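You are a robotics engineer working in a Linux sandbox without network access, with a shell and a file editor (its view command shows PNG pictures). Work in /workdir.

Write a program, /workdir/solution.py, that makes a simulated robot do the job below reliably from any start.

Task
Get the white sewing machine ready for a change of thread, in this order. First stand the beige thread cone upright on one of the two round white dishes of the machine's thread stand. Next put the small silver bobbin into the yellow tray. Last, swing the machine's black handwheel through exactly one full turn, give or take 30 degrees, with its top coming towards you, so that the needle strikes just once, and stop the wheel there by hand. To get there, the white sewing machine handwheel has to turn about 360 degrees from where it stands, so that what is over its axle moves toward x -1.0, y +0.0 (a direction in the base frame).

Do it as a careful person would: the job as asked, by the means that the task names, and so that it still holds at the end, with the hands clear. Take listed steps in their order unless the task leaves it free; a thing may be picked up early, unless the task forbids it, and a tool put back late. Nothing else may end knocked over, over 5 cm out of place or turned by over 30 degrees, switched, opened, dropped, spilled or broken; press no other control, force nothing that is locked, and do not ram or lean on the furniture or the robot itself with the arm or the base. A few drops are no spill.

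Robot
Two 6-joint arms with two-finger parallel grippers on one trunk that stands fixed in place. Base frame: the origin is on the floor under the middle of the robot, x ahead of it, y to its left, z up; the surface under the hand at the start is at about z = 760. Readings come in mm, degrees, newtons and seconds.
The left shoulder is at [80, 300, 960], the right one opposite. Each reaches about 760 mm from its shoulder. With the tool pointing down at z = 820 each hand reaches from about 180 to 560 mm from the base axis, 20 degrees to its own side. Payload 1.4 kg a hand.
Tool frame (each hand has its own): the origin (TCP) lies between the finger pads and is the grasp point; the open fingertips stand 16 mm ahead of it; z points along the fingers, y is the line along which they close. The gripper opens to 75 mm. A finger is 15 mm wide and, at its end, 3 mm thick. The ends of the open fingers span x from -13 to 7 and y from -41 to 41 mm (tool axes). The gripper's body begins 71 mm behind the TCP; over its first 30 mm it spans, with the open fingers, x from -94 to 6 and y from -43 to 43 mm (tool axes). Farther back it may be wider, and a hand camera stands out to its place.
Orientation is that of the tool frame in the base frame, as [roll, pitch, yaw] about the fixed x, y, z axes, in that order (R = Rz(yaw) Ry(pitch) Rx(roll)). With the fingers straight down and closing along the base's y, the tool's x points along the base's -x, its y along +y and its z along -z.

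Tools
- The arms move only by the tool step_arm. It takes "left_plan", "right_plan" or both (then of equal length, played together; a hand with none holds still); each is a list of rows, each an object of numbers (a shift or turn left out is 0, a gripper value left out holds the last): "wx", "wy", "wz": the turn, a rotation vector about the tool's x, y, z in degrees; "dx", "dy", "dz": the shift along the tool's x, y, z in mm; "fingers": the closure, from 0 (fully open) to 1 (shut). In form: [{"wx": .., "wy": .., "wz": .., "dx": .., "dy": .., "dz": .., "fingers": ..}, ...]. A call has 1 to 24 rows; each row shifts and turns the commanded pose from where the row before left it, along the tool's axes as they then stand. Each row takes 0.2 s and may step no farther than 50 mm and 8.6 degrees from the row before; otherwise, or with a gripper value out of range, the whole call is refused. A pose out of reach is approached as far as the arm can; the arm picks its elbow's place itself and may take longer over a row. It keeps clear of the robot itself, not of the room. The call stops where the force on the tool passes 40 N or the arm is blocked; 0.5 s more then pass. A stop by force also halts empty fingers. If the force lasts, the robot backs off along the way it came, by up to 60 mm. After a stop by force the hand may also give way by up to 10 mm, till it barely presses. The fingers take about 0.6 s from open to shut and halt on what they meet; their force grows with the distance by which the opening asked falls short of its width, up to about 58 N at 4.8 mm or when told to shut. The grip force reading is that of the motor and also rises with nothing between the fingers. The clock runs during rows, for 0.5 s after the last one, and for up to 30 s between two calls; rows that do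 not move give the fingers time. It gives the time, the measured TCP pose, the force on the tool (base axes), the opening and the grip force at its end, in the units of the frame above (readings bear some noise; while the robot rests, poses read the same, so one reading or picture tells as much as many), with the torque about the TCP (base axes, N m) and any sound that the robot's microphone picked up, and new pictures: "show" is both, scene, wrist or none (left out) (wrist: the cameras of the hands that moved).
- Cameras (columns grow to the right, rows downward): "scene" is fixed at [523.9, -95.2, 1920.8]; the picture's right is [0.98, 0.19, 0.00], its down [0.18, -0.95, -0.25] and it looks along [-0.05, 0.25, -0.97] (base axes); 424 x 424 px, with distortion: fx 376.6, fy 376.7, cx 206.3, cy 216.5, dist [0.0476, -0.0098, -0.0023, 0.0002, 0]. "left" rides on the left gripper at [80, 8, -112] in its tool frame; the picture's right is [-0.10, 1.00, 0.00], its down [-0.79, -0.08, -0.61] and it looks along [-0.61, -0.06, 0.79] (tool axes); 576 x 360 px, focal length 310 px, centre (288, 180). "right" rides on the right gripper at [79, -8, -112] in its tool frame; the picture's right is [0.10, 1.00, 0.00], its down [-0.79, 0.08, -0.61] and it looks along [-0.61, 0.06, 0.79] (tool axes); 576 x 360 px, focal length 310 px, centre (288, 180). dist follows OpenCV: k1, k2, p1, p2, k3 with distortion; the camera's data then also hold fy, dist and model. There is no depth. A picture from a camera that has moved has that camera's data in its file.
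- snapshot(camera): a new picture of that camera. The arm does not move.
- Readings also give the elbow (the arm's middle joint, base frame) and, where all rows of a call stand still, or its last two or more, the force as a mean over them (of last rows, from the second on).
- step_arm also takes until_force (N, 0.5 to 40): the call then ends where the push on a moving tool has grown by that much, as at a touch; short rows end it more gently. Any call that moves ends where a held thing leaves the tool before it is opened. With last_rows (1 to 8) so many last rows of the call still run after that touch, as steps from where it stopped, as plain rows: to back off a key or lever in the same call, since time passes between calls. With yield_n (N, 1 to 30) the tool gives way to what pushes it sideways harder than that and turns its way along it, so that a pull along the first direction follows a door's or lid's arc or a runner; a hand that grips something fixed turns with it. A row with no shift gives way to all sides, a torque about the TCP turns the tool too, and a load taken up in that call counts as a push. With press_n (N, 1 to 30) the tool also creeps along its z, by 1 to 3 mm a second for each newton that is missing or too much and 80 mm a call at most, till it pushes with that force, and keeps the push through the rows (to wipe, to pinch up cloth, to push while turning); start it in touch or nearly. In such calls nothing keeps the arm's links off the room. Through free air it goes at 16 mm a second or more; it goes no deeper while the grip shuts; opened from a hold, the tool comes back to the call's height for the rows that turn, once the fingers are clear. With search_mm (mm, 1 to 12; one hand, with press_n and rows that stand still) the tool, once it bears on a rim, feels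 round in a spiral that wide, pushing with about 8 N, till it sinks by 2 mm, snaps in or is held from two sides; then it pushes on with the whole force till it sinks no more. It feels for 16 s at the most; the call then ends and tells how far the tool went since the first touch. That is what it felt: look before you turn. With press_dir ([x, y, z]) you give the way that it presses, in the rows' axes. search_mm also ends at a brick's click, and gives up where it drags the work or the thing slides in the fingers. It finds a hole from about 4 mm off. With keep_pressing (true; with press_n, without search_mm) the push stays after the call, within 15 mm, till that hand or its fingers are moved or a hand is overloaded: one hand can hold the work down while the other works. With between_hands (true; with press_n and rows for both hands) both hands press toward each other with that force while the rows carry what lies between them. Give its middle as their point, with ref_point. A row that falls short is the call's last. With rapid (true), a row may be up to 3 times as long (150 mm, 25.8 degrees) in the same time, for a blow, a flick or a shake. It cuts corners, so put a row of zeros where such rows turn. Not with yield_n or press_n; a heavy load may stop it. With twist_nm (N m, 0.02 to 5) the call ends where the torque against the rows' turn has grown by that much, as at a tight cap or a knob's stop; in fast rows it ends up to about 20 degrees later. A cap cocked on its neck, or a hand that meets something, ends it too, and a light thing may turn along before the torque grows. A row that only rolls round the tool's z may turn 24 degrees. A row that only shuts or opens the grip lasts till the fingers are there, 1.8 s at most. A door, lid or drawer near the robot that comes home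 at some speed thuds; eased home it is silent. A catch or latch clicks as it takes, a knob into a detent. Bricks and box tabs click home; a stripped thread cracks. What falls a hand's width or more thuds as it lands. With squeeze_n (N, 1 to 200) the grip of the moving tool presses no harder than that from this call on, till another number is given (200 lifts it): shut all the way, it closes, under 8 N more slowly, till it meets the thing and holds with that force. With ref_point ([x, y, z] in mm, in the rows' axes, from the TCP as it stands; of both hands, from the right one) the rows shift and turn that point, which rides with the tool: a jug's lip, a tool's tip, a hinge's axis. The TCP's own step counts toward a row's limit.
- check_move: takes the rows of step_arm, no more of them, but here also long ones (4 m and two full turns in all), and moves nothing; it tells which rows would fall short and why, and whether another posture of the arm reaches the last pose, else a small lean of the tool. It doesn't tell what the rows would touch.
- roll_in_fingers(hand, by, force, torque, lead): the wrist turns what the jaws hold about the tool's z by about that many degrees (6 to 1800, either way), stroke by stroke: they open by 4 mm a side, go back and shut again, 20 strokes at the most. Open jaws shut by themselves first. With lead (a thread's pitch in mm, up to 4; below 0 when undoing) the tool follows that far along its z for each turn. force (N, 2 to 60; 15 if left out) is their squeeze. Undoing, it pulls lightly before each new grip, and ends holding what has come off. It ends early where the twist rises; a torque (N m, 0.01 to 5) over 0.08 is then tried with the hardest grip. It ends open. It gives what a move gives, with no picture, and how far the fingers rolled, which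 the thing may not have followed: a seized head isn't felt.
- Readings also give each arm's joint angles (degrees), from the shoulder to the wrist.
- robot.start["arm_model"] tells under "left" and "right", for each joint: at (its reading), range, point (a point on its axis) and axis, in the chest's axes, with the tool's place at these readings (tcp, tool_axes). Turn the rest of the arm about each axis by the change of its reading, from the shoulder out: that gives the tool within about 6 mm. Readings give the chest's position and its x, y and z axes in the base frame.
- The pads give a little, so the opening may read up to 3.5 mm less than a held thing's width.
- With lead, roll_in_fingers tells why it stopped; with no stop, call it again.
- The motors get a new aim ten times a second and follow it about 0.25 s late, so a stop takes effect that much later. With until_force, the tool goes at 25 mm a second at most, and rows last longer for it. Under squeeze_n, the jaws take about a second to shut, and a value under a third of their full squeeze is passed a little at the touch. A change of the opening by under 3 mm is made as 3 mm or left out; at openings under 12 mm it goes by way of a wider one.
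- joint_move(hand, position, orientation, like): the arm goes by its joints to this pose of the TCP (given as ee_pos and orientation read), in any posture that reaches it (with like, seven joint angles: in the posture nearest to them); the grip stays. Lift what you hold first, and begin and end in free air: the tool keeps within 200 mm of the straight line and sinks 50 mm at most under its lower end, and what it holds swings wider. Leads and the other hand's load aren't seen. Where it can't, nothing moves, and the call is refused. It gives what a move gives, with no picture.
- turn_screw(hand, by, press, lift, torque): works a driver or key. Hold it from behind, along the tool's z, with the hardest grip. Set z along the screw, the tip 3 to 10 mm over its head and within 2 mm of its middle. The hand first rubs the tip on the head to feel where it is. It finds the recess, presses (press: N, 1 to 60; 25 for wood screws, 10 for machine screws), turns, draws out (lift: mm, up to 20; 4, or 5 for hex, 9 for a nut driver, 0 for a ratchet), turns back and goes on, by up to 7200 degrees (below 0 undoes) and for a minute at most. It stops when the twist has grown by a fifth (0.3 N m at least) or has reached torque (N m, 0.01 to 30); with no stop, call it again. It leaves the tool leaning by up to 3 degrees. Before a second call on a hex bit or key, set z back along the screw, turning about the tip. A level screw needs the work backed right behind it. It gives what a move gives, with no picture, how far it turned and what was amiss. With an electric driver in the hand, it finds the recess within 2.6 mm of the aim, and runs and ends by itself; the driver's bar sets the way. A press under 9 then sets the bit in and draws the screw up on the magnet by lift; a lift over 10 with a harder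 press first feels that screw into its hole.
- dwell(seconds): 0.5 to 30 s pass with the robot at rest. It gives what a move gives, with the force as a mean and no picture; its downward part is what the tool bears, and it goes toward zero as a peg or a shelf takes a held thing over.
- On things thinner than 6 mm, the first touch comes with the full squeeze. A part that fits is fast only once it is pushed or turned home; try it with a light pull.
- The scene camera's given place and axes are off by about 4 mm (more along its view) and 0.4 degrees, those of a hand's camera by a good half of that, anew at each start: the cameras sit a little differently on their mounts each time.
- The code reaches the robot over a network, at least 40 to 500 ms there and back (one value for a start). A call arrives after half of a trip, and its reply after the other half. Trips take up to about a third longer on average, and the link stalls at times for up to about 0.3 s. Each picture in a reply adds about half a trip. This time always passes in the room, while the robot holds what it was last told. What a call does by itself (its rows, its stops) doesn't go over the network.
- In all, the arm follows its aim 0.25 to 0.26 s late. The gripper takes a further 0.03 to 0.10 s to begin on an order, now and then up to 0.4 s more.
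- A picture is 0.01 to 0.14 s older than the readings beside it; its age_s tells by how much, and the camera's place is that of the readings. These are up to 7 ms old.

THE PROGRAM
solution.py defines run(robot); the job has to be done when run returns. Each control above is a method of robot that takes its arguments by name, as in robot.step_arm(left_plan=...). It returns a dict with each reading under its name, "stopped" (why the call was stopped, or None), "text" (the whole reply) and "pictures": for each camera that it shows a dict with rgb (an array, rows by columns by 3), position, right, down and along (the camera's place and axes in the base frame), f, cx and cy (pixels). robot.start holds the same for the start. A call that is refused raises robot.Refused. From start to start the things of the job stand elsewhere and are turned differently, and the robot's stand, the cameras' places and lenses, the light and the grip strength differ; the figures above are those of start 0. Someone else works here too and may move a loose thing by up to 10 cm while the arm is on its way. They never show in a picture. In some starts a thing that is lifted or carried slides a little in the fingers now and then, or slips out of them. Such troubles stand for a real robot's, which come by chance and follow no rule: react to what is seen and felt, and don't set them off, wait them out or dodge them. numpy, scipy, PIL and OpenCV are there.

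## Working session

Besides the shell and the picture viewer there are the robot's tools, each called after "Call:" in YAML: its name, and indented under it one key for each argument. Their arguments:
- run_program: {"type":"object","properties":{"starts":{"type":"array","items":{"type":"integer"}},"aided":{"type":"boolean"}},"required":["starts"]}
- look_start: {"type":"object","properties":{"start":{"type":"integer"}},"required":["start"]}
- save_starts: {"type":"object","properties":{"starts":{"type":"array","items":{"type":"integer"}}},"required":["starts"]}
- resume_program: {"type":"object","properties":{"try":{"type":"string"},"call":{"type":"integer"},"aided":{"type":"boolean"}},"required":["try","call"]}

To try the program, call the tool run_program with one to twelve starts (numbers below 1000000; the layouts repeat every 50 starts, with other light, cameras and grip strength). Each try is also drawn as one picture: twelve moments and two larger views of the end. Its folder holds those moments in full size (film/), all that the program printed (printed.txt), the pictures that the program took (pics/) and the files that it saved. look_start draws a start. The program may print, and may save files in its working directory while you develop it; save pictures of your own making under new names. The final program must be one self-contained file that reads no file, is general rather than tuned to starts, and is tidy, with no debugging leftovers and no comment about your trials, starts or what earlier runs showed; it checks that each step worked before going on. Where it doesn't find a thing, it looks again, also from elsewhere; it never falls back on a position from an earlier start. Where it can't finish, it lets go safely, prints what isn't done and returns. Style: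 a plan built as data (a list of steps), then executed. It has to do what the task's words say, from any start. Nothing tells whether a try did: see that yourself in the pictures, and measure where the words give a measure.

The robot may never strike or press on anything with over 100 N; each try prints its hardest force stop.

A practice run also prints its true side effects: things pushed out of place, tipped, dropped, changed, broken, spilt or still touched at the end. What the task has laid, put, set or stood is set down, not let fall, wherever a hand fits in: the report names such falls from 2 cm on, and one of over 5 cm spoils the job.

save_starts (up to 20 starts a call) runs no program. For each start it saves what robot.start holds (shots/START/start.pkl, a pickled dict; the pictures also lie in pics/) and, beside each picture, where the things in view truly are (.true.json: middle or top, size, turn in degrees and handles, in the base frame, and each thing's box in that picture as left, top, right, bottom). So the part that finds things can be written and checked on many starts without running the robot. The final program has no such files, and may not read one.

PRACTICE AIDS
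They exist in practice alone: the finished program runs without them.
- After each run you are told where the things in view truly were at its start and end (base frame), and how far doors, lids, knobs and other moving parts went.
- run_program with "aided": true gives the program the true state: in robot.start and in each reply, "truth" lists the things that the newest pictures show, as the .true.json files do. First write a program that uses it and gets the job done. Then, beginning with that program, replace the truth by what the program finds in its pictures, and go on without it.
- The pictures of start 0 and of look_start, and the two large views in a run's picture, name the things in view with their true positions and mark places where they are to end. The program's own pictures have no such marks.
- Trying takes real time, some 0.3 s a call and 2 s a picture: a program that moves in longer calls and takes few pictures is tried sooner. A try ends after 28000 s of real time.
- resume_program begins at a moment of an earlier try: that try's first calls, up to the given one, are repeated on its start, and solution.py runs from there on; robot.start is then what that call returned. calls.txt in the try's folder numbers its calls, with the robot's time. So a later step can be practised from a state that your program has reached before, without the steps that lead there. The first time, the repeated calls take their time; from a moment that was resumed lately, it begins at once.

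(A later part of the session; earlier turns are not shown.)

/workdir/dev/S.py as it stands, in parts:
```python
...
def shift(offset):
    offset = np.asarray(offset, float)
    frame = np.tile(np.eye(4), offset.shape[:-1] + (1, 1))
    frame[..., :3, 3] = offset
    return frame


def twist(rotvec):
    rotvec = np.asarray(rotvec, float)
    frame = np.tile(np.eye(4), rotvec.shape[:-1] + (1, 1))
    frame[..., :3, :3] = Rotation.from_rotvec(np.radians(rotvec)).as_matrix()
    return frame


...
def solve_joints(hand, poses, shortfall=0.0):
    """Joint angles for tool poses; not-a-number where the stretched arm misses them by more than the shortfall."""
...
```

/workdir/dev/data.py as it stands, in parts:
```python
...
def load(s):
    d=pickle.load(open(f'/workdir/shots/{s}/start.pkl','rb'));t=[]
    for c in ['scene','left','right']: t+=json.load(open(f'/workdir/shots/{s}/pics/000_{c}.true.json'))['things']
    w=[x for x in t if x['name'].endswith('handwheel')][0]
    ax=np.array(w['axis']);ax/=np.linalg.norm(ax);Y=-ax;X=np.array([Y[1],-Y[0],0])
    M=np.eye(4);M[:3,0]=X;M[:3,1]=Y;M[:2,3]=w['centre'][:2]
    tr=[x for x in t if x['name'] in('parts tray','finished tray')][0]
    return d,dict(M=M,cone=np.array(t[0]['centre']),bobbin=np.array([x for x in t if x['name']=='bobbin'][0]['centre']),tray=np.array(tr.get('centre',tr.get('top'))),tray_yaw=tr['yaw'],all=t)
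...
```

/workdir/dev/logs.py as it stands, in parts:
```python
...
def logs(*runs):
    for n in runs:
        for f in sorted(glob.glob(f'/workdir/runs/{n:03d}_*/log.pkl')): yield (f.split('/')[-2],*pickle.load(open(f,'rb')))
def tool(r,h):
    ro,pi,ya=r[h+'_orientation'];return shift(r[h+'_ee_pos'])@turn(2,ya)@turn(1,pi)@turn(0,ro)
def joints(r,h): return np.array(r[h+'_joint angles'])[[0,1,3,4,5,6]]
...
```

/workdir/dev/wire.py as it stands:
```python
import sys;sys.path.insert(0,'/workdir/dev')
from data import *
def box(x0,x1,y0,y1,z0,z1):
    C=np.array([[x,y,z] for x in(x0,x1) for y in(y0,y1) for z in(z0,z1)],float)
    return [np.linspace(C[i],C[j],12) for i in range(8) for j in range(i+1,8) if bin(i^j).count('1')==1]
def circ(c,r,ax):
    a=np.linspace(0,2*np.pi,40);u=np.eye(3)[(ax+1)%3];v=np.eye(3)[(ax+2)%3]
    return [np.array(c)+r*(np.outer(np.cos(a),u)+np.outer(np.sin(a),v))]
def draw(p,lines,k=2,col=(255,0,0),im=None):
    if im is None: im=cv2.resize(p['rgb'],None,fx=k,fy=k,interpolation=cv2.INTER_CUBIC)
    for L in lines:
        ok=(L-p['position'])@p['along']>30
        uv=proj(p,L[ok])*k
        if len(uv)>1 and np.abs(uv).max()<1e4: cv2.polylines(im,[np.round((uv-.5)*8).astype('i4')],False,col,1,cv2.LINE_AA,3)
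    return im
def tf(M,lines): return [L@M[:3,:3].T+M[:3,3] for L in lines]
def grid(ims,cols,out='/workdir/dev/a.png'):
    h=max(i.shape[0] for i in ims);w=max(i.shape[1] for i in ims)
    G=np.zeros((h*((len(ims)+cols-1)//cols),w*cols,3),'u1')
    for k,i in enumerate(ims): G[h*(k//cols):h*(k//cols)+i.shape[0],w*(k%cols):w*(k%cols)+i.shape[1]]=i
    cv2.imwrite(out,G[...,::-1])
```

View /workdir/dev/a.png

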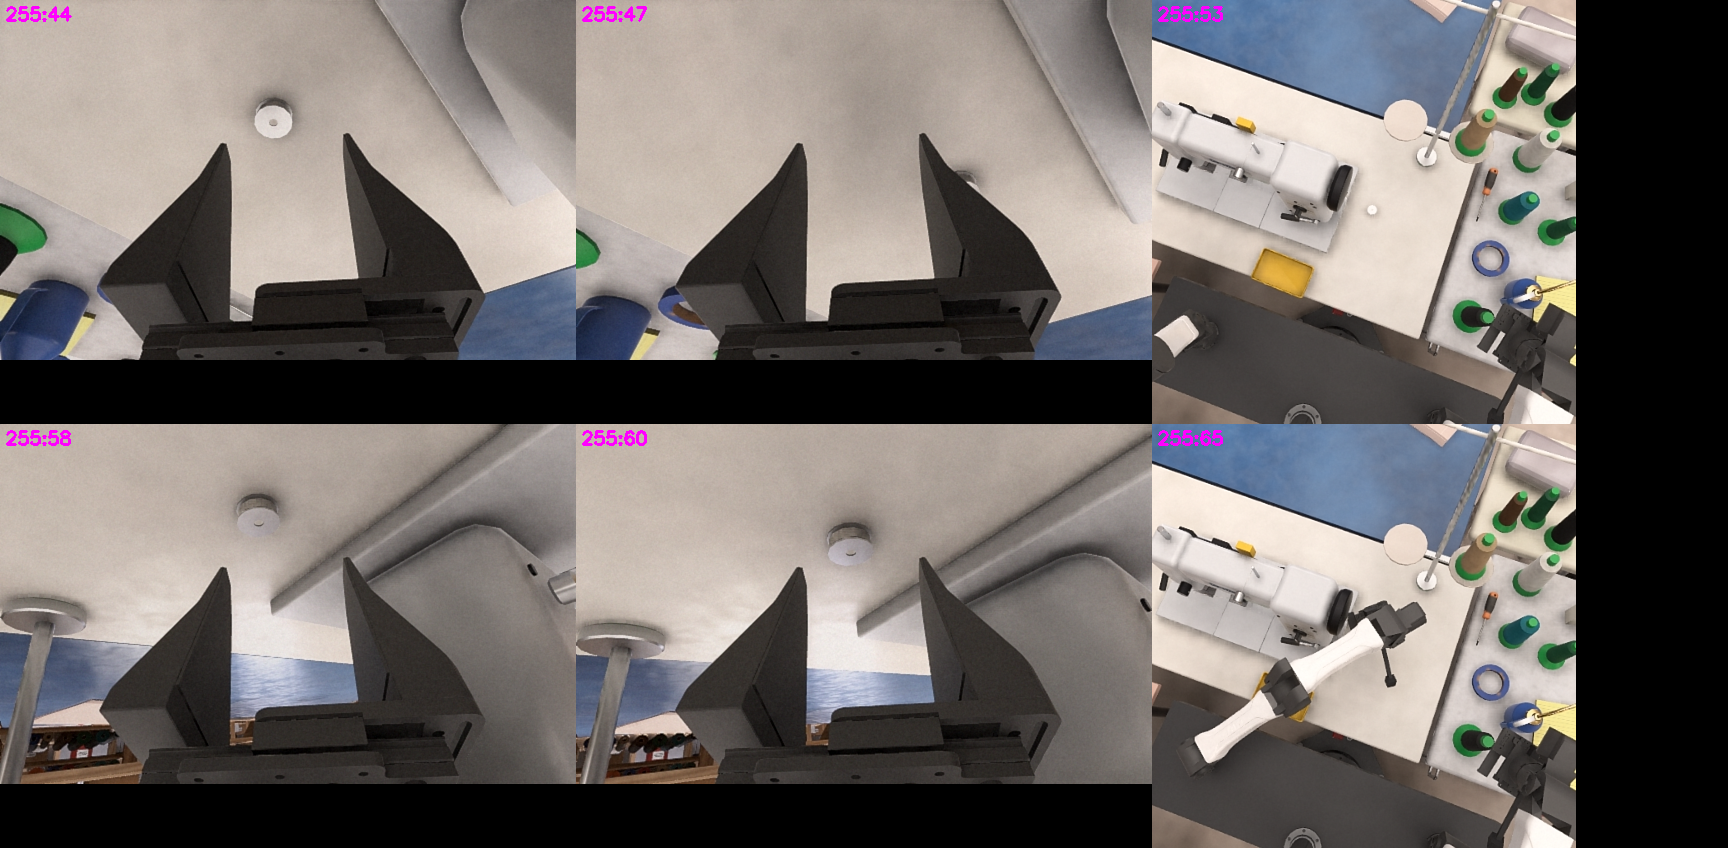

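```bash
cd /workdir; cat > dev/t_j.py <<'EOF'
from logs import *
run,start,a,b,hand=int(sys.argv[1]),sys.argv[2],int(sys.argv[3]),int(sys.argv[4]),sys.argv[5]
for name,log,notes in logs(run):
    if name.endswith('start'+start):
        r={};cmd=None
        for i,(c,kw,rep) in enumerate(log):
            r.update(rep)
            if cmd is None: cmd=tool(r,hand)
            for row in kw.get(hand+'_plan',[]):
                cmd=cmd@shift([row.get(k,0) for k in('dx','dy','dz')])@twist([row.get(k,0) for k in('wx','wy','wz')])
            if rep.get('stopped') or 'out of reach' in rep.get('text',''):
                if a<=i<=b: print('   cmd before reset',solve_joints(hand,cmd,np.inf),cmd[:3,3],rep['text'][:260])
                if hand+'_plan' in kw: cmd=tool(r,hand)
            if a<=i<=b:
                print(i,c[:4],len(kw.get(hand+'_plan',[])),'q',joints(r,hand),'cmd',solve_joints(hand,cmd,np.inf),'p',np.array(r[hand+'_ee_pos']),'c',cmd[:3,3],'F',np.array(r[hand+'_ft_force']))
EOF
python dev/t_j.py 033 255 54 64 left; python dev/t_j.py 033 257 92 110 left;  python dev/logs.py 033 lay tray TROUBLE down | sed -n '/257/,/259/p'
```

```text
54 step 24 q [ 43.9  13.2  86.8  68.3 112.3  63.5] cmd [ 44.1  14.1  86.   68.2 112.9  63.8] p [339.2  68.2 991.7] c [342.8  65.7 990.5] F [-4.9  6.4 -4. ]
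55 step 17 q [ 40.3  61.2  39.4  73.3 119.1  78.6] cmd [ 40.2  61.5  39.8  73.1 119.5  78.7] p [484.5  -3.7 860.8] c [485.2  -0.7 857.5] F [-10.1   9.8  -1.2]
56 step 1 q [ 40.3  61.2  39.5  73.2 119.1  78.6] cmd [ 40.2  61.5  39.8  73.1 119.5  78.7] p [484.5  -3.8 861. ] c [485.2  -0.7 857.5] F [-6.2  5.4 -0.7]
57 step 1 q [ 40.1  61.5  39.8  73.  119.1  78.6] cmd [ 40.   61.7  40.   73.  119.8  78.7] p [485.3  -1.6 857.5] c [485.6   1.5 854.9] F [-1.7  0.8 -0.3]
58 snap 0 q [ 40.1  61.5  39.8  73.  119.1  78.6] cmd [ 40.   61.7  40.   73.  119.8  78.7] p [485.3  -1.6 857.5] c [485.6   1.5 854.9] F [-1.7  0.8 -0.3]
59 step 8 q [ 40.1  68.9  30.6  74.9 119.1  78.6] cmd [ 40.   69.5  30.3  75.  119.8  78.7] p [495.7  -9.9 834.2] c [496.7  -7.7 830.7] F [-8.7  7.8 -1.5]
60 snap 0 q [ 40.1  68.9  30.6  74.9 119.1  78.6] cmd [ 40.   69.5  30.3  75.  119.8  78.7] p [495.7  -9.9 834.2] c [496.7  -7.7 830.7] F [-8.7  7.8 -1.5]
61 step 4 q [ 39.3  72.2  27.3  71.9 119.3  77.8] cmd [ 39.1  72.7  26.8  74.7 119.7  77.6] p [513.2 -13.7 821. ] c [506.5  -4.3 818.2] F [-13.3  12.6  -1.7]
   cmd before reset [ 39.   72.9  26.2  77.1 119.8  77.4] [500.8   1.7 818.7] time: 113.3
left_ee_pos: [511.4, -10.0, 800.3]
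left_orientation: [-179.0, 30.3, -139.3]
left_ft_force: [8.4, -7.8, 2.2]
left_ft_torque: [-0.06, -0.01, -0.05]
left_opening: 56.0
left_grasp_force: 0.3
left_joint angles: [39.2, 74.0, 0.0, 28.2, 70.8, 119.5, 77.7]
62 step 3 q [ 39.2  74.   28.2  70.8 119.5  77.7] cmd [ 39.2  73.9  28.4  70.7 119.6  77.7] p [511.4 -10.  800.3] c [511.4 -10.  800.3] F [ 8.4 -7.8  2.2]
63 step 1 q [ 39.3  73.3  28.1  71.2 119.6  77.8] cmd [ 39.2  74.   28.2  70.8 119.5  77.7] p [511.3 -12.  807.5] c [511.1 -10.5 800.4] F [ 8.3 -8.   1.8]
64 step 12 q [ 40.1  62.4  38.1  75.4 119.5  78.6] cmd [ 40.2  61.5  39.8  73.1 119.5  78.7] p [482.2   3.  856.7] c [485.2  -0.7 857.5] F [ 5.3 -4.4  0. ]
92 step 3 q [ 34.4   9.7 133.8  24.8  90.5   2. ] cmd [ 34.2  10.1 134.2  24.5  90.3   1.5] p [277.8 151.  814.7] c [276.4 152.6 811.7] F [-2.5  1.9  1.4]
93 step 1 q [ 34.3  10.3 134.1  24.   90.5   1.9] cmd [ 34.2  10.7 134.5  23.5  90.3   1.5] p [278.3 151.  811.5] c [276.4 152.6 808.2] F [-1.5  0.9  2.3]
94 step 1 q [ 34.2  10.9 134.3  23.2  90.5   1.9] cmd [ 34.2  11.3 134.8  22.6  90.3   1.5] p [278.5 151.3 807.8] c [276.4 152.6 804.6] F [-0.4 -0.2  1.5]
95 step 1 q [ 34.2  11.5 134.6  22.3  90.5   1.8] cmd [ 34.2  11.9 135.1  21.7  90.3   1.5] p [278.5 151.5 804.7] c [276.4 152.6 801.1] F [-0.3 -0.2  0.8]
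96 step 1 q [ 34.2  11.9 134.9  21.5  90.5   1.8] cmd [ 34.2  12.5 135.4  20.8  90.3   1.5] p [278.7 151.6 801.8] c [276.3 152.6 797.5] F [-0.5 -0.7  5.9]
97 step 1 q [ 34.3  12.  134.9  21.5  90.5   1.8] cmd [ 34.2  13.2 135.7  19.8  90.3   1.5] p [278.6 151.1 801.6] c [276.3 152.7 794. ] F [-0.3 -0.5  6.5]
98 step 1 q [ 34.2  12.  134.9  21.4  90.5   1.8] cmd [ 34.2  13.8 136.   18.9  90.3   1.5] p [278.8 151.4 801.5] c [276.3 152.7 790.4] F [-1.6  0.3 11.7]
99 step 2 q [ 34.3  11.9 134.9  21.5  90.5   1.8] cmd [ 34.2  12.1 135.   21.4  90.5   1.8] p [278.7 151.1 801.8] c [278.2 151.8 800.9] F [ 2.  -0.7  1.4]
100 step 1 q [ 34.2  11.9 134.9  21.5  90.5   1.8] cmd [ 34.2  12.1 135.   21.4  90.5   1.8] p [278.8 151.2 801.8] c [278.2 151.8 800.9] F [ 0.6 -0.7  0.9]
101 step 1 q [ 34.3  11.9 134.9  21.5  90.5   1.8] cmd [ 34.2  12.1 135.   21.4  90.5   1.8] p [278.7 151.1 801.8] c [278.2 151.8 800.9] F [ 1.3 -1.2  0.9]
102 step 5 q [ 34.2   7.8 132.2  29.   90.5   1.7] cmd [ 34.2   7.3 131.9  29.1  90.5   1.8] p [276.6 153.1 828.3] c [278.9 151.3 831.5] F [ 0.4 -0.3 -1.8]
103 step 6 q [ 34.2   1.  128.   40.   90.5   1.6] cmd [ 34.3   0.4 127.7  40.2  90.5   1.9] p [271.3 156.9 872.3] c [272.7 155.2 875.8] F [ 0.6  0.  -2.6]
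104 step 1 q [ 34.2   0.8 128.   40.   90.5   1.6] cmd [ 34.3   0.4 127.7  40.2  90.5   1.9] p [271.5 156.2 872.8] c [272.7 155.2 875.8] F [ 1.4  0.1 -1.1]
105 snap 0 q [ 34.2   0.8 128.   40.   90.5   1.6] cmd [ 34.3   0.4 127.7  40.2  90.5   1.9] p [271.5 156.2 872.8] c [272.7 155.2 875.8] F [ 1.4  0.1 -1.1]
   cmd before reset [-51.  -22.  114.7  72.3  88.9  -0.2] [ 180.9  444.4 1009.5] time: 194.6
left_ee_pos: [230.2, 243.5, 921.8]
left_orientation: [-172.5, 15.0, 172.5]
left_ft_force: [1.6, -2.0, 1.2]
left_ft_torque: [0.04, -0.03, 0.05]
left_opening: 74.6
left_grasp_force: 0.1
left_joint angles: [11.5, -25.3, 0.0, 137.0, 52.9, 83.6, 4.0]
le
106 step 24 q [ 11.5 -25.3 137.   52.9  83.6   4. ] cmd [ 11.4 -25.4 137.1  52.9  83.5   3.8] p [230.2 243.5 921.8] c [230.2 243.5 921.8] F [ 1.6 -2.   1.2]
107 step 1 q [ 11.5 -25.3 137.   52.9  83.6   4. ] cmd [ 11.5 -25.3 137.   52.9  83.6   4. ] p [230.2 243.5 921.8] c [230.3 243.3 921.8] F [ 1.1 -1.2  1.8]
108 snap 0 q [ 11.5 -25.3 137.   52.9  83.6   4. ] cmd [ 11.5 -25.3 137.   52.9  83.6   4. ] p [230.2 243.5 921.8] c [230.3 243.3 921.8] F [ 1.1 -1.2  1.8]
109 step 17 q [-60.3 -15.1 105.6  77.8  89.7  -0.4] cmd [-60. -15. 105.  78.  90.   0.] p [ 160.7  475.4 1028.9] c [ 161.8  476.3 1030.8] F [-1.6 -2.9 -4. ]
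110 snap 0 q [-60.3 -15.1 105.6  77.8  89.7  -0.4] cmd [-60. -15. 105.  78.  90.   0.] p [ 160.7  475.4 1028.9] c [ 161.8  476.3 1030.8] F [-1.6 -2.9 -4. ]
== 033_start257
36 70s down miss=[6.2 2.6 3.6] opening=41.6
48 -1s TROUBLE name=pick up the bobbin what=the bobbin is not where it seemed to be
86 161s laying ease=0.45 grip=[2.6 4.4 20.2] dip=78.5
88 -1s tray seen tray=[270.0 149.7 780.2] seen=[282.4 148.8 775.5] opening=24.2
91 -1s tray seen tray=[282.4 148.8 775.5] seen=[282.6 148.2 775.4] opening=24.2
99 180s down miss=[0.65 -0.49 6.1] opening=24.2
106 195s TROUBLE name=lay the bobbin in the tray what=the left arm fell short
== 033_start259
```

```bash
cd /workdir; cat src/e_room.py
```

```text
# ---------------------------------------------------------------- keeping clear of the room

ROOMY = 45.0  # the gap that a travelling arm likes to keep


def box_gaps(points, box):
    x, y, z = (np.abs(points[..., k] - (box[2 * k] + box[2 * k + 1]) / 2) - (box[2 * k + 1] - box[2 * k]) / 2
               for k in range(3))
    outside = np.sqrt(np.maximum(x, 0) ** 2 + np.maximum(y, 0) ** 2 + np.maximum(z, 0) ** 2)
    return outside + np.minimum(np.maximum(np.maximum(x, y), z), 0)


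def post_gaps(points, post):
    x, y, radius, bottom, top = post
    out = np.hypot(points[..., 0] - x, points[..., 1] - y) - radius
    up = np.abs(points[..., 2] - (bottom + top) / 2) - (top - bottom) / 2
    return np.hypot(np.maximum(out, 0), np.maximum(up, 0)) + np.minimum(np.maximum(out, up), 0)


def ball_gaps(points, balls):
    """Gaps to a cluster of balls; far from it, those to one ball round them all."""
    middle = balls[:, :3].mean(axis=0)
    gaps = length(points - middle) - np.max(length(balls[:, :3] - middle) + balls[:, 3])
    near = gaps < 2 * ROOMY
    gaps[near] = (spatial.distance.cdist(points[near], balls[:, :3]) - balls[:, 3]).min(axis=1)
    return gaps


class Room:
    """Named obstacles, each a gap function, a frame and the shapes that stand in that frame."""

    def __init__(self, machine):
        self.obstacles = {"table": (box_gaps, machine, [(-3000, 3000, -3000, 3000, 0, TABLE_TOP)]),
                          "bench": (box_gaps, machine, [CLUTTER]),
                          "machine": (box_gaps, machine, MACHINE_BOXES),
                          "wheel": (box_gaps, machine, WHEEL_BOXES),
                          "stand": (post_gaps, machine, STAND_POSTS),
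                          "dishes": (post_gaps, machine, DISH_POSTS),
                          "trunk": (box_gaps, np.eye(4), TRUNK_BOXES)}

    def put_balls(self, name, *clusters):
        self.obstacles[name] = (ball_gaps, np.eye(4), [balls for balls in clusters if len(balls)])

    def put_boxes(self, name, frame, boxes):
        self.obstacles[name] = (box_gaps, frame, boxes)

    def remove(self, name):
        self.obstacles.pop(name, None)

    def gaps(self, hand, joints, opening, load=None, touching=(), ignoring=()):
        """Each of the arm's balls' gap to the nearest obstacle, but for those ignored or touched by fingers and load."""
        centres, radii = arm_balls(hand, joints, opening, load)
        nearest = np.full(centres.shape[:-1], 999.0)
        for name, (gaps_to, frame, shapes) in self.obstacles.items():
            if name != hand and name not in ignoring:
                counted = slice(SHOULDER_BALLS, BALLS_BEFORE_FINGERS if name in touching else None)
                points = apply(inverse(frame), centres[..., counted, :])
                for shape in shapes:
                    nearest[..., counted] = np.minimum(nearest[..., counted], gaps_to(points, shape))
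        return nearest - radii

    def ease(self, hand, poses, opening, load=None, touching=(), ignoring=()):
        """How comfortably the arm takes each row of poses: 1 with room to spare, 0 or less where it cannot."""
        joints = solve_joints(hand, poses)
        ease = np.minimum(joint_room(joints).min(axis=-1) / 18.0, 1.0)
        reachable = ease > 0
        if reachable.any():
            gaps = self.gaps(hand, joints[reachable], opening, load, touching, ignoring).min(axis=(-2, -1))
            ease[reachable] = np.minimum(ease[reachable], gaps / 35.0)
        return ease

    def route(self, hand, start, goal, opening, load=None):
        """A smooth path of joint angles that keeps clear, found by refining random bends of the straight one."""
        shares = np.linspace(0, 1, 36)[:, None]
        straight = start + shares * (goal - start)
        bumps = np.hstack([special.comb(4, k) * shares ** k * (1 - shares) ** (4 - k) for k in (1, 2, 3)])
        ends = np.array([start, goal])
        end_gaps, end_centres = self.gaps(hand, ends, opening, load), arm_balls(hand, ends, opening, load)[0]

        def judge(bends):
            paths = straight + bumps @ bends
            centres, gaps = arm_balls(hand, paths, opening, load)[0], self.gaps(hand, paths, opening, load)
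            wanted = np.minimum(ROOMY, np.minimum(*(end_gaps[k] + 0.3 * length(centres - end_centres[k]) for k in (0, 1))))
            lack = np.maximum(wanted - gaps, 0).max(axis=-1)
            strain = np.maximum(np.minimum(4.0, joint_room(ends).min()) - joint_room(paths), 0)
            travel = length(np.diff(centres, axis=1)).max(axis=-1).sum(axis=-1)
            costs = travel + 2.0 * (lack ** 2).mean(axis=1) ** 0.5 * 20 + 300.0 * strain.mean(axis=1)
            if load is not None:
                uprights = tool_pose(hand, paths)[..., 2, :3]
                costs += 600.0 * length(uprights - uprights[:, :1]).max(axis=1)
            clear = (gaps > np.minimum(0.4 * wanted, wanted - 4.0)).all(axis=(1, 2)) & (strain.max(axis=1) < 2)
            return costs + 1000.0 * ~clear, clear, lack.max(axis=1)

        dice, best = np.random.default_rng(0), np.zeros((1, 3, 6))
        _, clear, lack = judge(best)
        for spread in (45.0, 90.0):
            if clear[0] and (lack[0] < 6 or spread > 45):
                break
            middle, spread = np.zeros((3, 6)), np.full((3, 6), spread) * (0.7, 0.7, 1, 1, 0.6, 0.3)
            for _ in range(10):
                bends = np.concatenate([best[:1], middle + spread * dice.standard_normal((90, 3, 6))])
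                costs, clear, lack = judge(bends)
                order = np.argsort(costs)[:12]
                best, clear, lack = bends[order], clear[order], lack[order]
                middle, spread = best.mean(axis=0), 0.7 * best.std(axis=0) + 0.25 * spread
        if not clear[0]:
            raise Trouble(f"the {hand} arm has no clear way")
        return straight + bumps @ best[0]
```

```bash
cd /workdir; python - <<'EOF'
import sys;sys.path.insert(0,'dev')
from logs import *
for name,log,notes in logs(33):
    if name.endswith('257'):
        print(log[106][2]['text'][-700:])
        r={}
        for k in range(106): r.update(log[k][2])
        cmd=shift([272.7,155.2,875.8])@shift(-tool(r,'left')[:3,3])@tool(r,'left')
        for row in log[106][1]['left_plan']:
            cmd=cmd@shift([row.get(k,0) for k in('dx','dy','dz')])@twist([row.get(k,0) for k in('wx','wy','wz')])
            print(solve_joints('left',cmd,np.inf),cmd[:3,3])
    if name.endswith('255'):
        print(log[62][2]['text'][-900:]); print(log[61][2]['text'])
        pickle.dump([log[k][1] for k in (61,62)],open('/workdir/dev/rows255.pkl','wb'))
        print(log[61][1],log[62][1])
EOF
sed -n 55,66p runs/033_start255/calls.txt; cat dev/harness.py
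```

```text
_orientation: [-179.0, 30.3, -139.3]
left_ft_force: [8.4, -7.8, 2.2]
left_ft_torque: [-0.06, -0.01, -0.05]
left_opening: 56.0
left_grasp_force: 0.3
left_joint angles: [39.2, 74.0, 0.0, 28.2, 70.8, 119.5, 77.7]
left_elbow: [272.0, 127.1, 1033.0]
right_ee_pos: [262.8, -335.4, 1032.8]
right_orientation: [180.0, 12.2, 170.4]
right_ft_force: [-0.8, 0.0, 0.4]
right_ft_torque: [-0.01, 0.01, 0.03]
right_opening: 75.1
right_grasp_force: 0.1
right_joint angles: [-9.9, -14.6, 0.0, 104.3, 78.1, 89.9, -0.3]
right_elbow: [14.0, -292.0, 1216.0]
left joints allow a turn about the tool's z of: [0.0, -40.0]
chest position: [-0.0, -0.2, 959.9]
chest axes: [[1.0, 0.0, 0.0001], [0.0, 1.0, 0.0], [-0.0001, 0.0, 1.0]]
stops so far: 1, the hardest at 40 N
stopped in row 3 (left hand): the force on the tool passed its limit at 40 N (the readings are from after the stop); the commanded pose is now the measured one
time: 112.1
left_ee_pos: [513.2, -13.7, 821.0]
left_orientation: [-177.1, 30.3, -138.4]
left_ft_force: [-13.3, 12.6, -1.7]
left_ft_torque: [-0.37, -0.33, 0.05]
left_opening: 56.0
left_grasp_force: 0.0
left_joint angles: [39.3, 72.2, 0.0, 27.3, 71.9, 119.3, 77.8]
left_elbow: [269.8, 128.0, 1040.9]
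right_ee_pos: [262.7, -335.8, 1032.7]
right_orientation: [180.0, 12.2, 170.3]
right_ft_force: [-0.7, 0.5, -0.4]
right_ft_torque: [0.05, -0.07, 0.03]
right_opening: 75.1
right_grasp_force: 0.1
right_joint angles: [-10.0, -14.6, 0.0, 104.3, 78.1, 90.0, -0.3]
right_elbow: [14.0, -292.0, 1216.0]
left joints allow a turn about the tool's z of: [0.0, -40.0]
chest position: [0.1, -0.2, 959.9]
chest axes: [[1.0, 0.0, 0.0], [0.0, 1.0, 0.0], [0.0, 0.0, 1.0]]
{'left_plan': [{'dx': -0.3219191380068196, 'dy': -0.6194548124477706, 'dz': 2.5680439129764636, 'wx': -0.0008704530177682885, 'wy': 0.0012175940320927636, 'wz': -8.238705096203144e-05}, {'dx': -0.7276708448896443, 'dy': -1.40005756137964, 'dz': 5.803977086418286, 'wx': -0.0019436723140470833, 'wy': 0.0027310569780920274, 'wz': -0.00018894046648379792}, {'dx': -0.6592808096359022, 'dy': -1.2703428117052908, 'dz': 5.253650272043274, 'wx': -0.0017324622837204381, 'wy': 0.0024728263108167122, 'wz': -0.00017636183337056382}, {'dx': -0.2543762053668388, 'dy': -0.4894211705928342, 'dz': 2.0276078105514443, 'wx': -0.0006612221545040456, 'wy': 0.0009416012383656508, 'wz': -6.825160091713629e-05}]} {'left_plan': [{'dx': 0.05301261451973005, 'dy': 2.0560986226435034, 'dz': -0.1285674734838267, 'wx': -0.42635394549609745, 'wy': 0.0680328615953812, 'wz': 0.2679340424351845}, {'dx': 0.10354200868505359, 'dy': 4.118091462275345, 'dz': -0.2748110265822561, 'wx': -0.8521901710560876, 'wy': 0.1375714356263385, 'wz': 0.536342852466406}, {'dx': 0.06037122887039459, 'dy': 2.062760612841828, 'dz': -0.13080371307898986, 'wx': -0.42583229535094524, 'wy': 0.06953697989949266, 'wz': 0.2684132799811903}]}
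e: 0.1
left_joint angles: [11.5, -25.3, 0.0, 137.0, 52.9, 83.6, 4.0]
left_elbow: [-31.0, 319.1, 1199.0]
left hand out of reach, approached as far as the arm can: row 13 (row 13: the arm would meet the robot's body; short by 17.0 mm and 4.0 degrees)
right_ee_pos: [261.8, -333.5, 1030.9]
right_orientation: [179.8, 12.3, 170.0]
right_ft_force: [0.7, 0.5, -0.7]
right_ft_torque: [0.06, -0.02, -0.04]
right_opening: 56.0
right_grasp_force: 0.0
right_joint angles: [-9.7, -15.1, 0.0, 105.0, 77.8, 89.9, 0.4]
right_elbow: [12.1, -292.2, 1215.3]
left joints allow a turn about the tool's z of: [0.0, -110.0]
chest position: [-0.1, 0.1, 960.0]
chest axes: [[1.0, 0.0, 0.0], [0.0, 1.0, 0.0], [0.0, 0.0, 1.0]]
[ 34.2   0.6 127.3  40.9  90.4   1.8] [271.9 155.9 876.3]
[ 33.7  -0.  127.6  41.4  89.9   2.1] [269.5 158.1 877.7]
[ 33.   -1.1 128.2  42.3  89.2   2.5] [265.5 161.5 880. ]
[ 32.   -2.7 128.9  43.4  88.3   3.1] [260.4 166.3 883.2]
[ 30.7  -4.6 129.8  44.7  87.3   3.7] [254.5 172.1 887.1]
[ 29.   -6.9 130.8  46.2  86.2   4.3] [248.3 179.  891.7]
[ 27.1  -9.5 131.8  47.7  85.2   4.7] [242.4 186.9 896.8]
[ 24.8 -12.5 133.   49.1  84.4   5. ] [237.1 195.9 902. ]
[ 22.2 -15.6 134.1  50.5  83.8   5. ] [232.7 205.9 907.2]
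[ 19.1 -18.9 135.2  51.7  83.4   4.7] [229.7 217.3 912.2]
[ 15.5 -22.2 136.2  52.8  83.4   4.2] [227.9 230.3 917. ]
[ 11.3 -25.4 137.   53.7  83.7   3.5] [227.3 245.2 921.8]
[  6.3 -28.5 137.5  54.6  84.2   2.6] [227.5 262.5 926.8]
[  0.5 -31.1 137.6  55.5  84.9   1.6] [227.6 282.7 932.5]
[ -6.1 -32.8 137.   56.6  85.7   0.8] [226.9 304.8 939.1]
[-12.6 -33.6 135.7  58.   86.5   0.2] [224.7 326.2 946.5]
[-18.9 -33.4 133.8  59.6  87.1  -0.1] [221.  346.4 954.6]
[-25.  -32.6 131.3  61.4  87.6  -0.2] [216.1 365.5 963.5]
[-30.7 -31.1 128.5  63.4  88.1  -0.2] [210.4 382.9 972.8]
[-35.6 -29.4 125.5  65.4  88.4  -0.1] [204.7 398.2 981.7]
[-40.  -27.5 122.5  67.4  88.8   0.1] [198.9 411.7 990.2]
[-43.8 -25.5 119.5  69.3  89.1   0.2] [193.3 423.7 998.1]
[-47.1 -23.6 116.7  71.   89.3   0.3] [ 187.9  434.5 1005.3]
[-50.  -21.7 114.   72.7  89.6   0.4] [ 182.9  444.  1011.8]
55 106.4 s step_arm
56 107.1 s step_arm
57 107.9 s step_arm
58 107.9 s snapshot
59 110.5 s step_arm
60 110.5 s snapshot
61 112.1 s step_arm
62 113.3 s step_arm
63 114.1 s step_arm
64 117.1 s step_arm
65 117.1 s snapshot
66 124.2 s step_arm
"""dev only: logs every reply and builds solution.py"""
import pickle,time,traceback,numpy as np
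class Logged:
    def __init__(s,robot): s._r=robot;s.start=robot.start;s.Refused=robot.Refused;s.log=[('start',{},robot.start)];s.notes=[]
    def __getattr__(s,name):
        f=getattr(s._r,name)
        def g(**kw):
            r=f(**kw);s.log.append((name,kw,r));return r
        return g
    def note(s,tag,**kw): s.notes.append((len(s.log)-1,tag,kw))
    def save(s): pickle.dump((s.log,s.notes),open('log.pkl','wb'))
def wrapped(run):
    def go(robot):
        np.set_printoptions(precision=1,suppress=True,linewidth=170)
        L=Logged(robot)
        try: run(L)
        except Exception: traceback.print_exc(limit=-4)
        finally: L.save()
    return go
```

```bash
cd /workdir; cat > solution.py <<'EOF'
import pickle, numpy as np
def run(robot):
    a,b=pickle.load(open('/workdir/dev/rows255.pkl','rb'))
    def p(tag,r): print(tag,r['left_joint angles'],r['left_ee_pos'],r['left_ft_force'],r['left_ft_torque'],r.get('stopped'),r.get('sound'))
    for row in a['left_plan']:
        p('a',robot.step_arm(left_plan=[row]))
    p('dwell',robot.dwell(seconds=1.0))
    robot.snapshot(camera='left');robot.snapshot(camera='scene');robot.snapshot(camera='right')
    for row in b['left_plan']:
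        r=robot.step_arm(left_plan=[row]);p('b',r)
        if r['stopped']: break
    robot.snapshot(camera='left');robot.snapshot(camera='scene')
EOF
cat src/b_shapes.py
```

```text
# ---------------------------------------------------------------- sizes of the things
# The machine's frame lies on the floor under the wheel: x leads away from the operator, y along the axle.

TABLE_TOP = 780.0
TABLE = (-262.0, 298.0, -311.0, 889.0)
BED, BED_TOP = (-130.0, 130.0, -5.0, 515.0), 798.0
WHEEL_FACE, WHEEL_RADIUS = np.array([0.0, -13.0, 1005.0]), 55.0
WHEEL_PROFILE = ((0.0, 52.0), (3.0, 55.0), (18.0, 55.0), (27.0, 50.0))  # (depth behind the face, radius)
POLE = (230.0, -171.0)
DISHES, DISH_RADIUS = np.array([(230.0, -86.0, 966.0), (230.0, -256.0, 966.0)]), 55.0
MACHINE_BOXES = np.array([(*BED, TABLE_TOP, BED_TOP),
                          (-62, 62, 20, 160, 798, 1075),       # pillar
                          (-95, -60, 40, 155, 838, 958),       # stitch dial and reverse lever
                          (-55, 80, 160, 400, 945, 1065),      # arm
                          (-85, -50, 200, 260, 990, 1035),     # thread tension
                          (-10, 10, 190, 220, 1060, 1125),     # spool pin
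                          (-70, 80, 390, 500, 798, 1070),      # head
                          (-10, 20, 440, 470, 1060, 1125)])    # presser screw
WHEEL_BOXES = np.array([(-55, 55, -13, 20, 975, 1035), (-44, 44, -13, 20, 961, 1049), (-30, 30, -13, 20, 950, 1060)])
STAND_POSTS = np.array([(*POLE, 10, TABLE_TOP, 1450), (*POLE, 32, TABLE_TOP, 792), (*POLE, 34, 945, 962)])
DISH_POSTS = np.array([(x, y, DISH_RADIUS, z - 14, z) for x, y, z in DISHES])
CLUTTER = (-270.0, 700.0, -1100.0, -345.0, 0.0, 950.0)  # kept out of: the crowded bench past the table's end
TRUNK_BOXES = np.array([(-100, 160, -450, 450, 800, 860), (-100, -20, -40, 40, 860, 1900)])

# The cone from its foot up, as (height, radius) of the rims of its green foot, its thread and its green tip.
CONE_FOOT = ((0.0, 37.0), (4.0, 37.0), (16.0, 29.5))
CONE_THREAD = ((16.0, 29.5), (127.0, 22.0))
CONE_TIP = ((127.0, 11.7), (147.0, 10.5))
CONE_BALLS = np.vstack([[(26 * np.cos(a), 26 * np.sin(a), 10, 12) for a in np.radians(np.arange(0, 360, 45))],
                        chain((0, 0, 31, 30), (0, 0, 112, 24), 6), [(0, 0, 137, 14)]])
BOBBIN_RADIUS, BOBBIN_BORE, BOBBIN_HEIGHT = 13.0, 3.1, 11.0
BOBBIN_BOXES = np.array([(-11, 11, -11, 11, 0, BOBBIN_HEIGHT)])
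TRAY_SIZE, TRAY_FLOOR = (150.0, 90.0, 18.0), 3.0
TRAY_WALLS = np.array([(-75, 75, -45, -40, 0, 18), (-75, 75, 40, 45, 0, 18), (-75, -70, -45, 45, 0, 18), (70, 75, -45, 45, 0, 18)])
CONE_ANYWHERE = np.array([(*TABLE[:3], 450.0, TABLE_TOP, 930.0)])  # kept out of while the cone's place is unknown


def ring(centre, radius, count, axis=2):
    angles = np.linspace(0, 2 * np.pi, count, endpoint=False)
    across = np.eye(3)[[(axis + 1) % 3, (axis + 2) % 3]]
    return np.asarray(centre, float) + radius * np.column_stack([np.cos(angles), np.sin(angles)]) @ across


def rims(profile, count=20):
    return np.vstack([ring((0, 0, height), radius, count) for height, radius in profile])


def corners(box):
    return np.column_stack(combinations(box[0:2], box[2:4], box[4:6])).astype(float)


def post_rims(post):
    x, y, radius, bottom, top = post
    return rims(((bottom, radius), (top, radius))) + (x, y, 0)


def placed(pose, balls):
    return np.column_stack([apply(pose, balls[:, :3]), balls[:, 3]])
```

Call:
resume_program:
  try: "033_start255"
  call: 60
  aided: true

```text
start 255: the program ran to its end; ended at 118 s after 13 calls; force stops 1, the hardest at 40 N; side effects: none; picture: runs/034_start255/film.png
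truly, at the start (base frame, mm): thread cone middle [574.0, -66.0, 853.0], turned 26.0 degrees; white sewing machine thread stand top [715.0, -70.0, 966.0], turned -90.0 degrees; bobbin middle [425.0, 9.0, 785.0], turned -89.0 degrees; finished tray top [265.0, 192.0, 783.0], turned -91.0 degrees; white sewing machine handwheel middle [485.0, 101.0, 1005.0], turned to -0.0 degrees (shut 0.0, open 360.0); thread cone middle [330.0, -320.0, 845.0], turned 177.0 degrees; oil can middle [450.0, -450.0, 853.0], turned 130.0 degrees; seam tape roll middle [500.0, -330.0, 766.0], turned 90.0 degrees; parts tray middle [265.0, 192.0, 789.0], turned -91.0 degrees; white sewing machine reverse lever middle [407.0, 198.0, 855.0], turned to 0.0 degrees (shut 0.0, open 30.0); white sewing machine bobbin cover middle [485.0, 403.0, 799.0], slid to 0.0 (shut 0.0, open 70.0); white sewing machine stitch dial middle [415.0, 185.0, 930.0], turned to 90.0 degrees (shut 0.0, open 180.0); white sewing machine foot lifter middle [446.0, 565.0, 912.0], turned to -0.0 degrees (shut 0.0, open 60.0); thread cone middle [650.0, -350.0, 833.0], turned 27.0 degrees; thread cone middle [630.0, -470.0, 833.0], turned -179.0 degrees; cross screwdriver middle [670.0, -265.0, 772.0], turned -180.0 degrees
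truly, at the end (base frame, mm): thread cone middle [713.0, -153.0, 1039.0], turned 21.0 degrees; white sewing machine thread stand top [715.0, -70.0, 966.0], turned -90.0 degrees; bobbin middle [513.0, 24.0, 785.0], turned -96.0 degrees; white sewing machine handwheel middle [485.0, 101.0, 1005.0], turned to -0.0 degrees (shut 0.0, open 360.0); white sewing machine reverse lever middle [407.0, 198.0, 855.0], turned to 0.0 degrees (shut 0.0, open 30.0); thread cone middle [330.0, -320.0, 845.0], turned 177.0 degrees; white sewing machine stitch dial middle [415.0, 185.0, 930.0], turned to 90.0 degrees (shut 0.0, open 180.0); parts tray middle [265.0, 192.0, 789.0], turned -91.0 degrees; oil can middle [450.0, -450.0, 853.0], turned 130.0 degrees; white sewing machine table power switch middle [225.0, 20.0, 685.0], turned to 0.0 degrees (shut 0.0, open 90.0); cross screwdriver middle [670.0, -265.0, 772.0], turned -180.0 degrees; seam tape roll middle [500.0, -330.0, 766.0], turned 90.0 degrees; notepad middle [370.0, -590.0, 764.0], turned 100.0 degrees; white sewing machine bobbin cover middle [485.0, 403.0, 799.0], slid to 0.0 (shut 0.0, open 70.0); thread cone middle [650.0, -350.0, 833.0], turned 27.0 degrees; thread cone middle [630.0, -470.0, 833.0], turned -179.0 degrees
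truly, parts that move: white sewing machine handwheel turns from 0 (shut) to 360 (open) degrees: -0 at the start, -0 to -0 on the way, -0 at the end; white sewing machine reverse lever turns from 0 (shut) to 30 (open) degrees: 0 at the start, 0 to 0 on the way, 0 at the end; white sewing machine bobbin cover slides from 0 (shut) to 70 (open) mm: 0 at the start, 0 to 0 on the way, 0 at the end; white sewing machine stitch dial turns from 0 (shut) to 180 (open) degrees: 90 at the start, 90 to 90 on the way, 90 at the end; white sewing machine foot lifter turns from 0 (shut) to 60 (open) degrees: -0 at the start, -0 to -0 on the way, -0 at the end; white sewing machine table power switch turns from 0 (shut) to 90 (open) degrees: 0 at the start, 0 to 0 on the way, 0 at the end
a [40.0, 69.3, 0.0, 29.8, 74.7, 119.1, 78.6] [498.1, -11.2, 833.9] [-4.8, 4.3, 0.4] [-0.07, 0.05, 0.0] None None
a [39.6, 70.1, 0.0, 29.3, 74.2, 119.1, 78.3] [501.5, -9.6, 828.8] [-10.6, 10.7, 0.7] [-0.12, -0.07, -0.02] None None
a [39.4, 71.8, 0.0, 26.4, 72.1, 119.4, 78.2] [515.3, -17.6, 828.8] [-9.1, 8.6, -1.6] [-0.35, -0.33, 0.02] None None
a [39.4, 74.4, 0.0, 27.6, 72.4, 119.4, 78.1] [505.9, -9.2, 798.5] [10.0, -8.4, -1.5] [0.05, 0.07, -0.02] stopped in row 1 (left hand): the force on the tool passed its limit at 40 N (the readings are from after the stop); the commanded pose is now the measured one None
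dwell [39.4, 74.0, 0.0, 26.6, 71.6, 119.4, 78.1] [512.5, -14.7, 808.1] [7.6, -7.6, 0.4] [-0.02, 0.07, -0.06] None None
b [39.4, 72.9, 0.0, 28.7, 71.7, 119.4, 78.2] [507.8, -11.0, 807.7] [-0.2, -0.1, 0.3] [-0.07, -0.06, -0.02] None None
b [39.4, 72.3, 0.0, 27.9, 73.2, 119.4, 78.1] [506.9, -9.7, 816.7] [-0.4, -0.3, 0.3] [-0.03, -0.03, 0.03] None None
b [39.4, 72.7, 0.0, 29.1, 73.2, 119.4, 78.1] [502.1, -6.5, 807.1] [9.7, -8.2, -0.4] [0.04, 0.02, -0.04] None None
```

```bash
cd /workdir; ls runs/034_start255/pics; python - <<'EOF'
import cv2,glob,numpy as np
f=sorted(glob.glob('/workdir/runs/034_start255/pics/*.png'))[-5:]
ims=[cv2.imread(x) for x in f]
ims=[cv2.resize(i,None,fx=500/i.shape[0],fy=500/i.shape[0],interpolation=cv2.INTER_CUBIC) for i in ims]
a=np.hstack([ims[0],ims[1]]);b=np.hstack([ims[2],ims[4]])
cv2.imwrite('/workdir/dev/a.png',np.vstack([a,b]));print(f)
EOF
```

```text
075_left.json
075_left.png
082_left.json
082_left.png
083_scene.json
083_scene.png
084_right.json
084_right.png
088_left.json
088_left.png
089_scene.json
089_scene.png
['/workdir/runs/034_start255/pics/082_left.png', '/workdir/runs/034_start255/pics/083_scene.png', '/workdir/runs/034_start255/pics/084_right.png', '/workdir/runs/034_start255/pics/088_left.png', '/workdir/runs/034_start255/pics/089_scene.png']
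```

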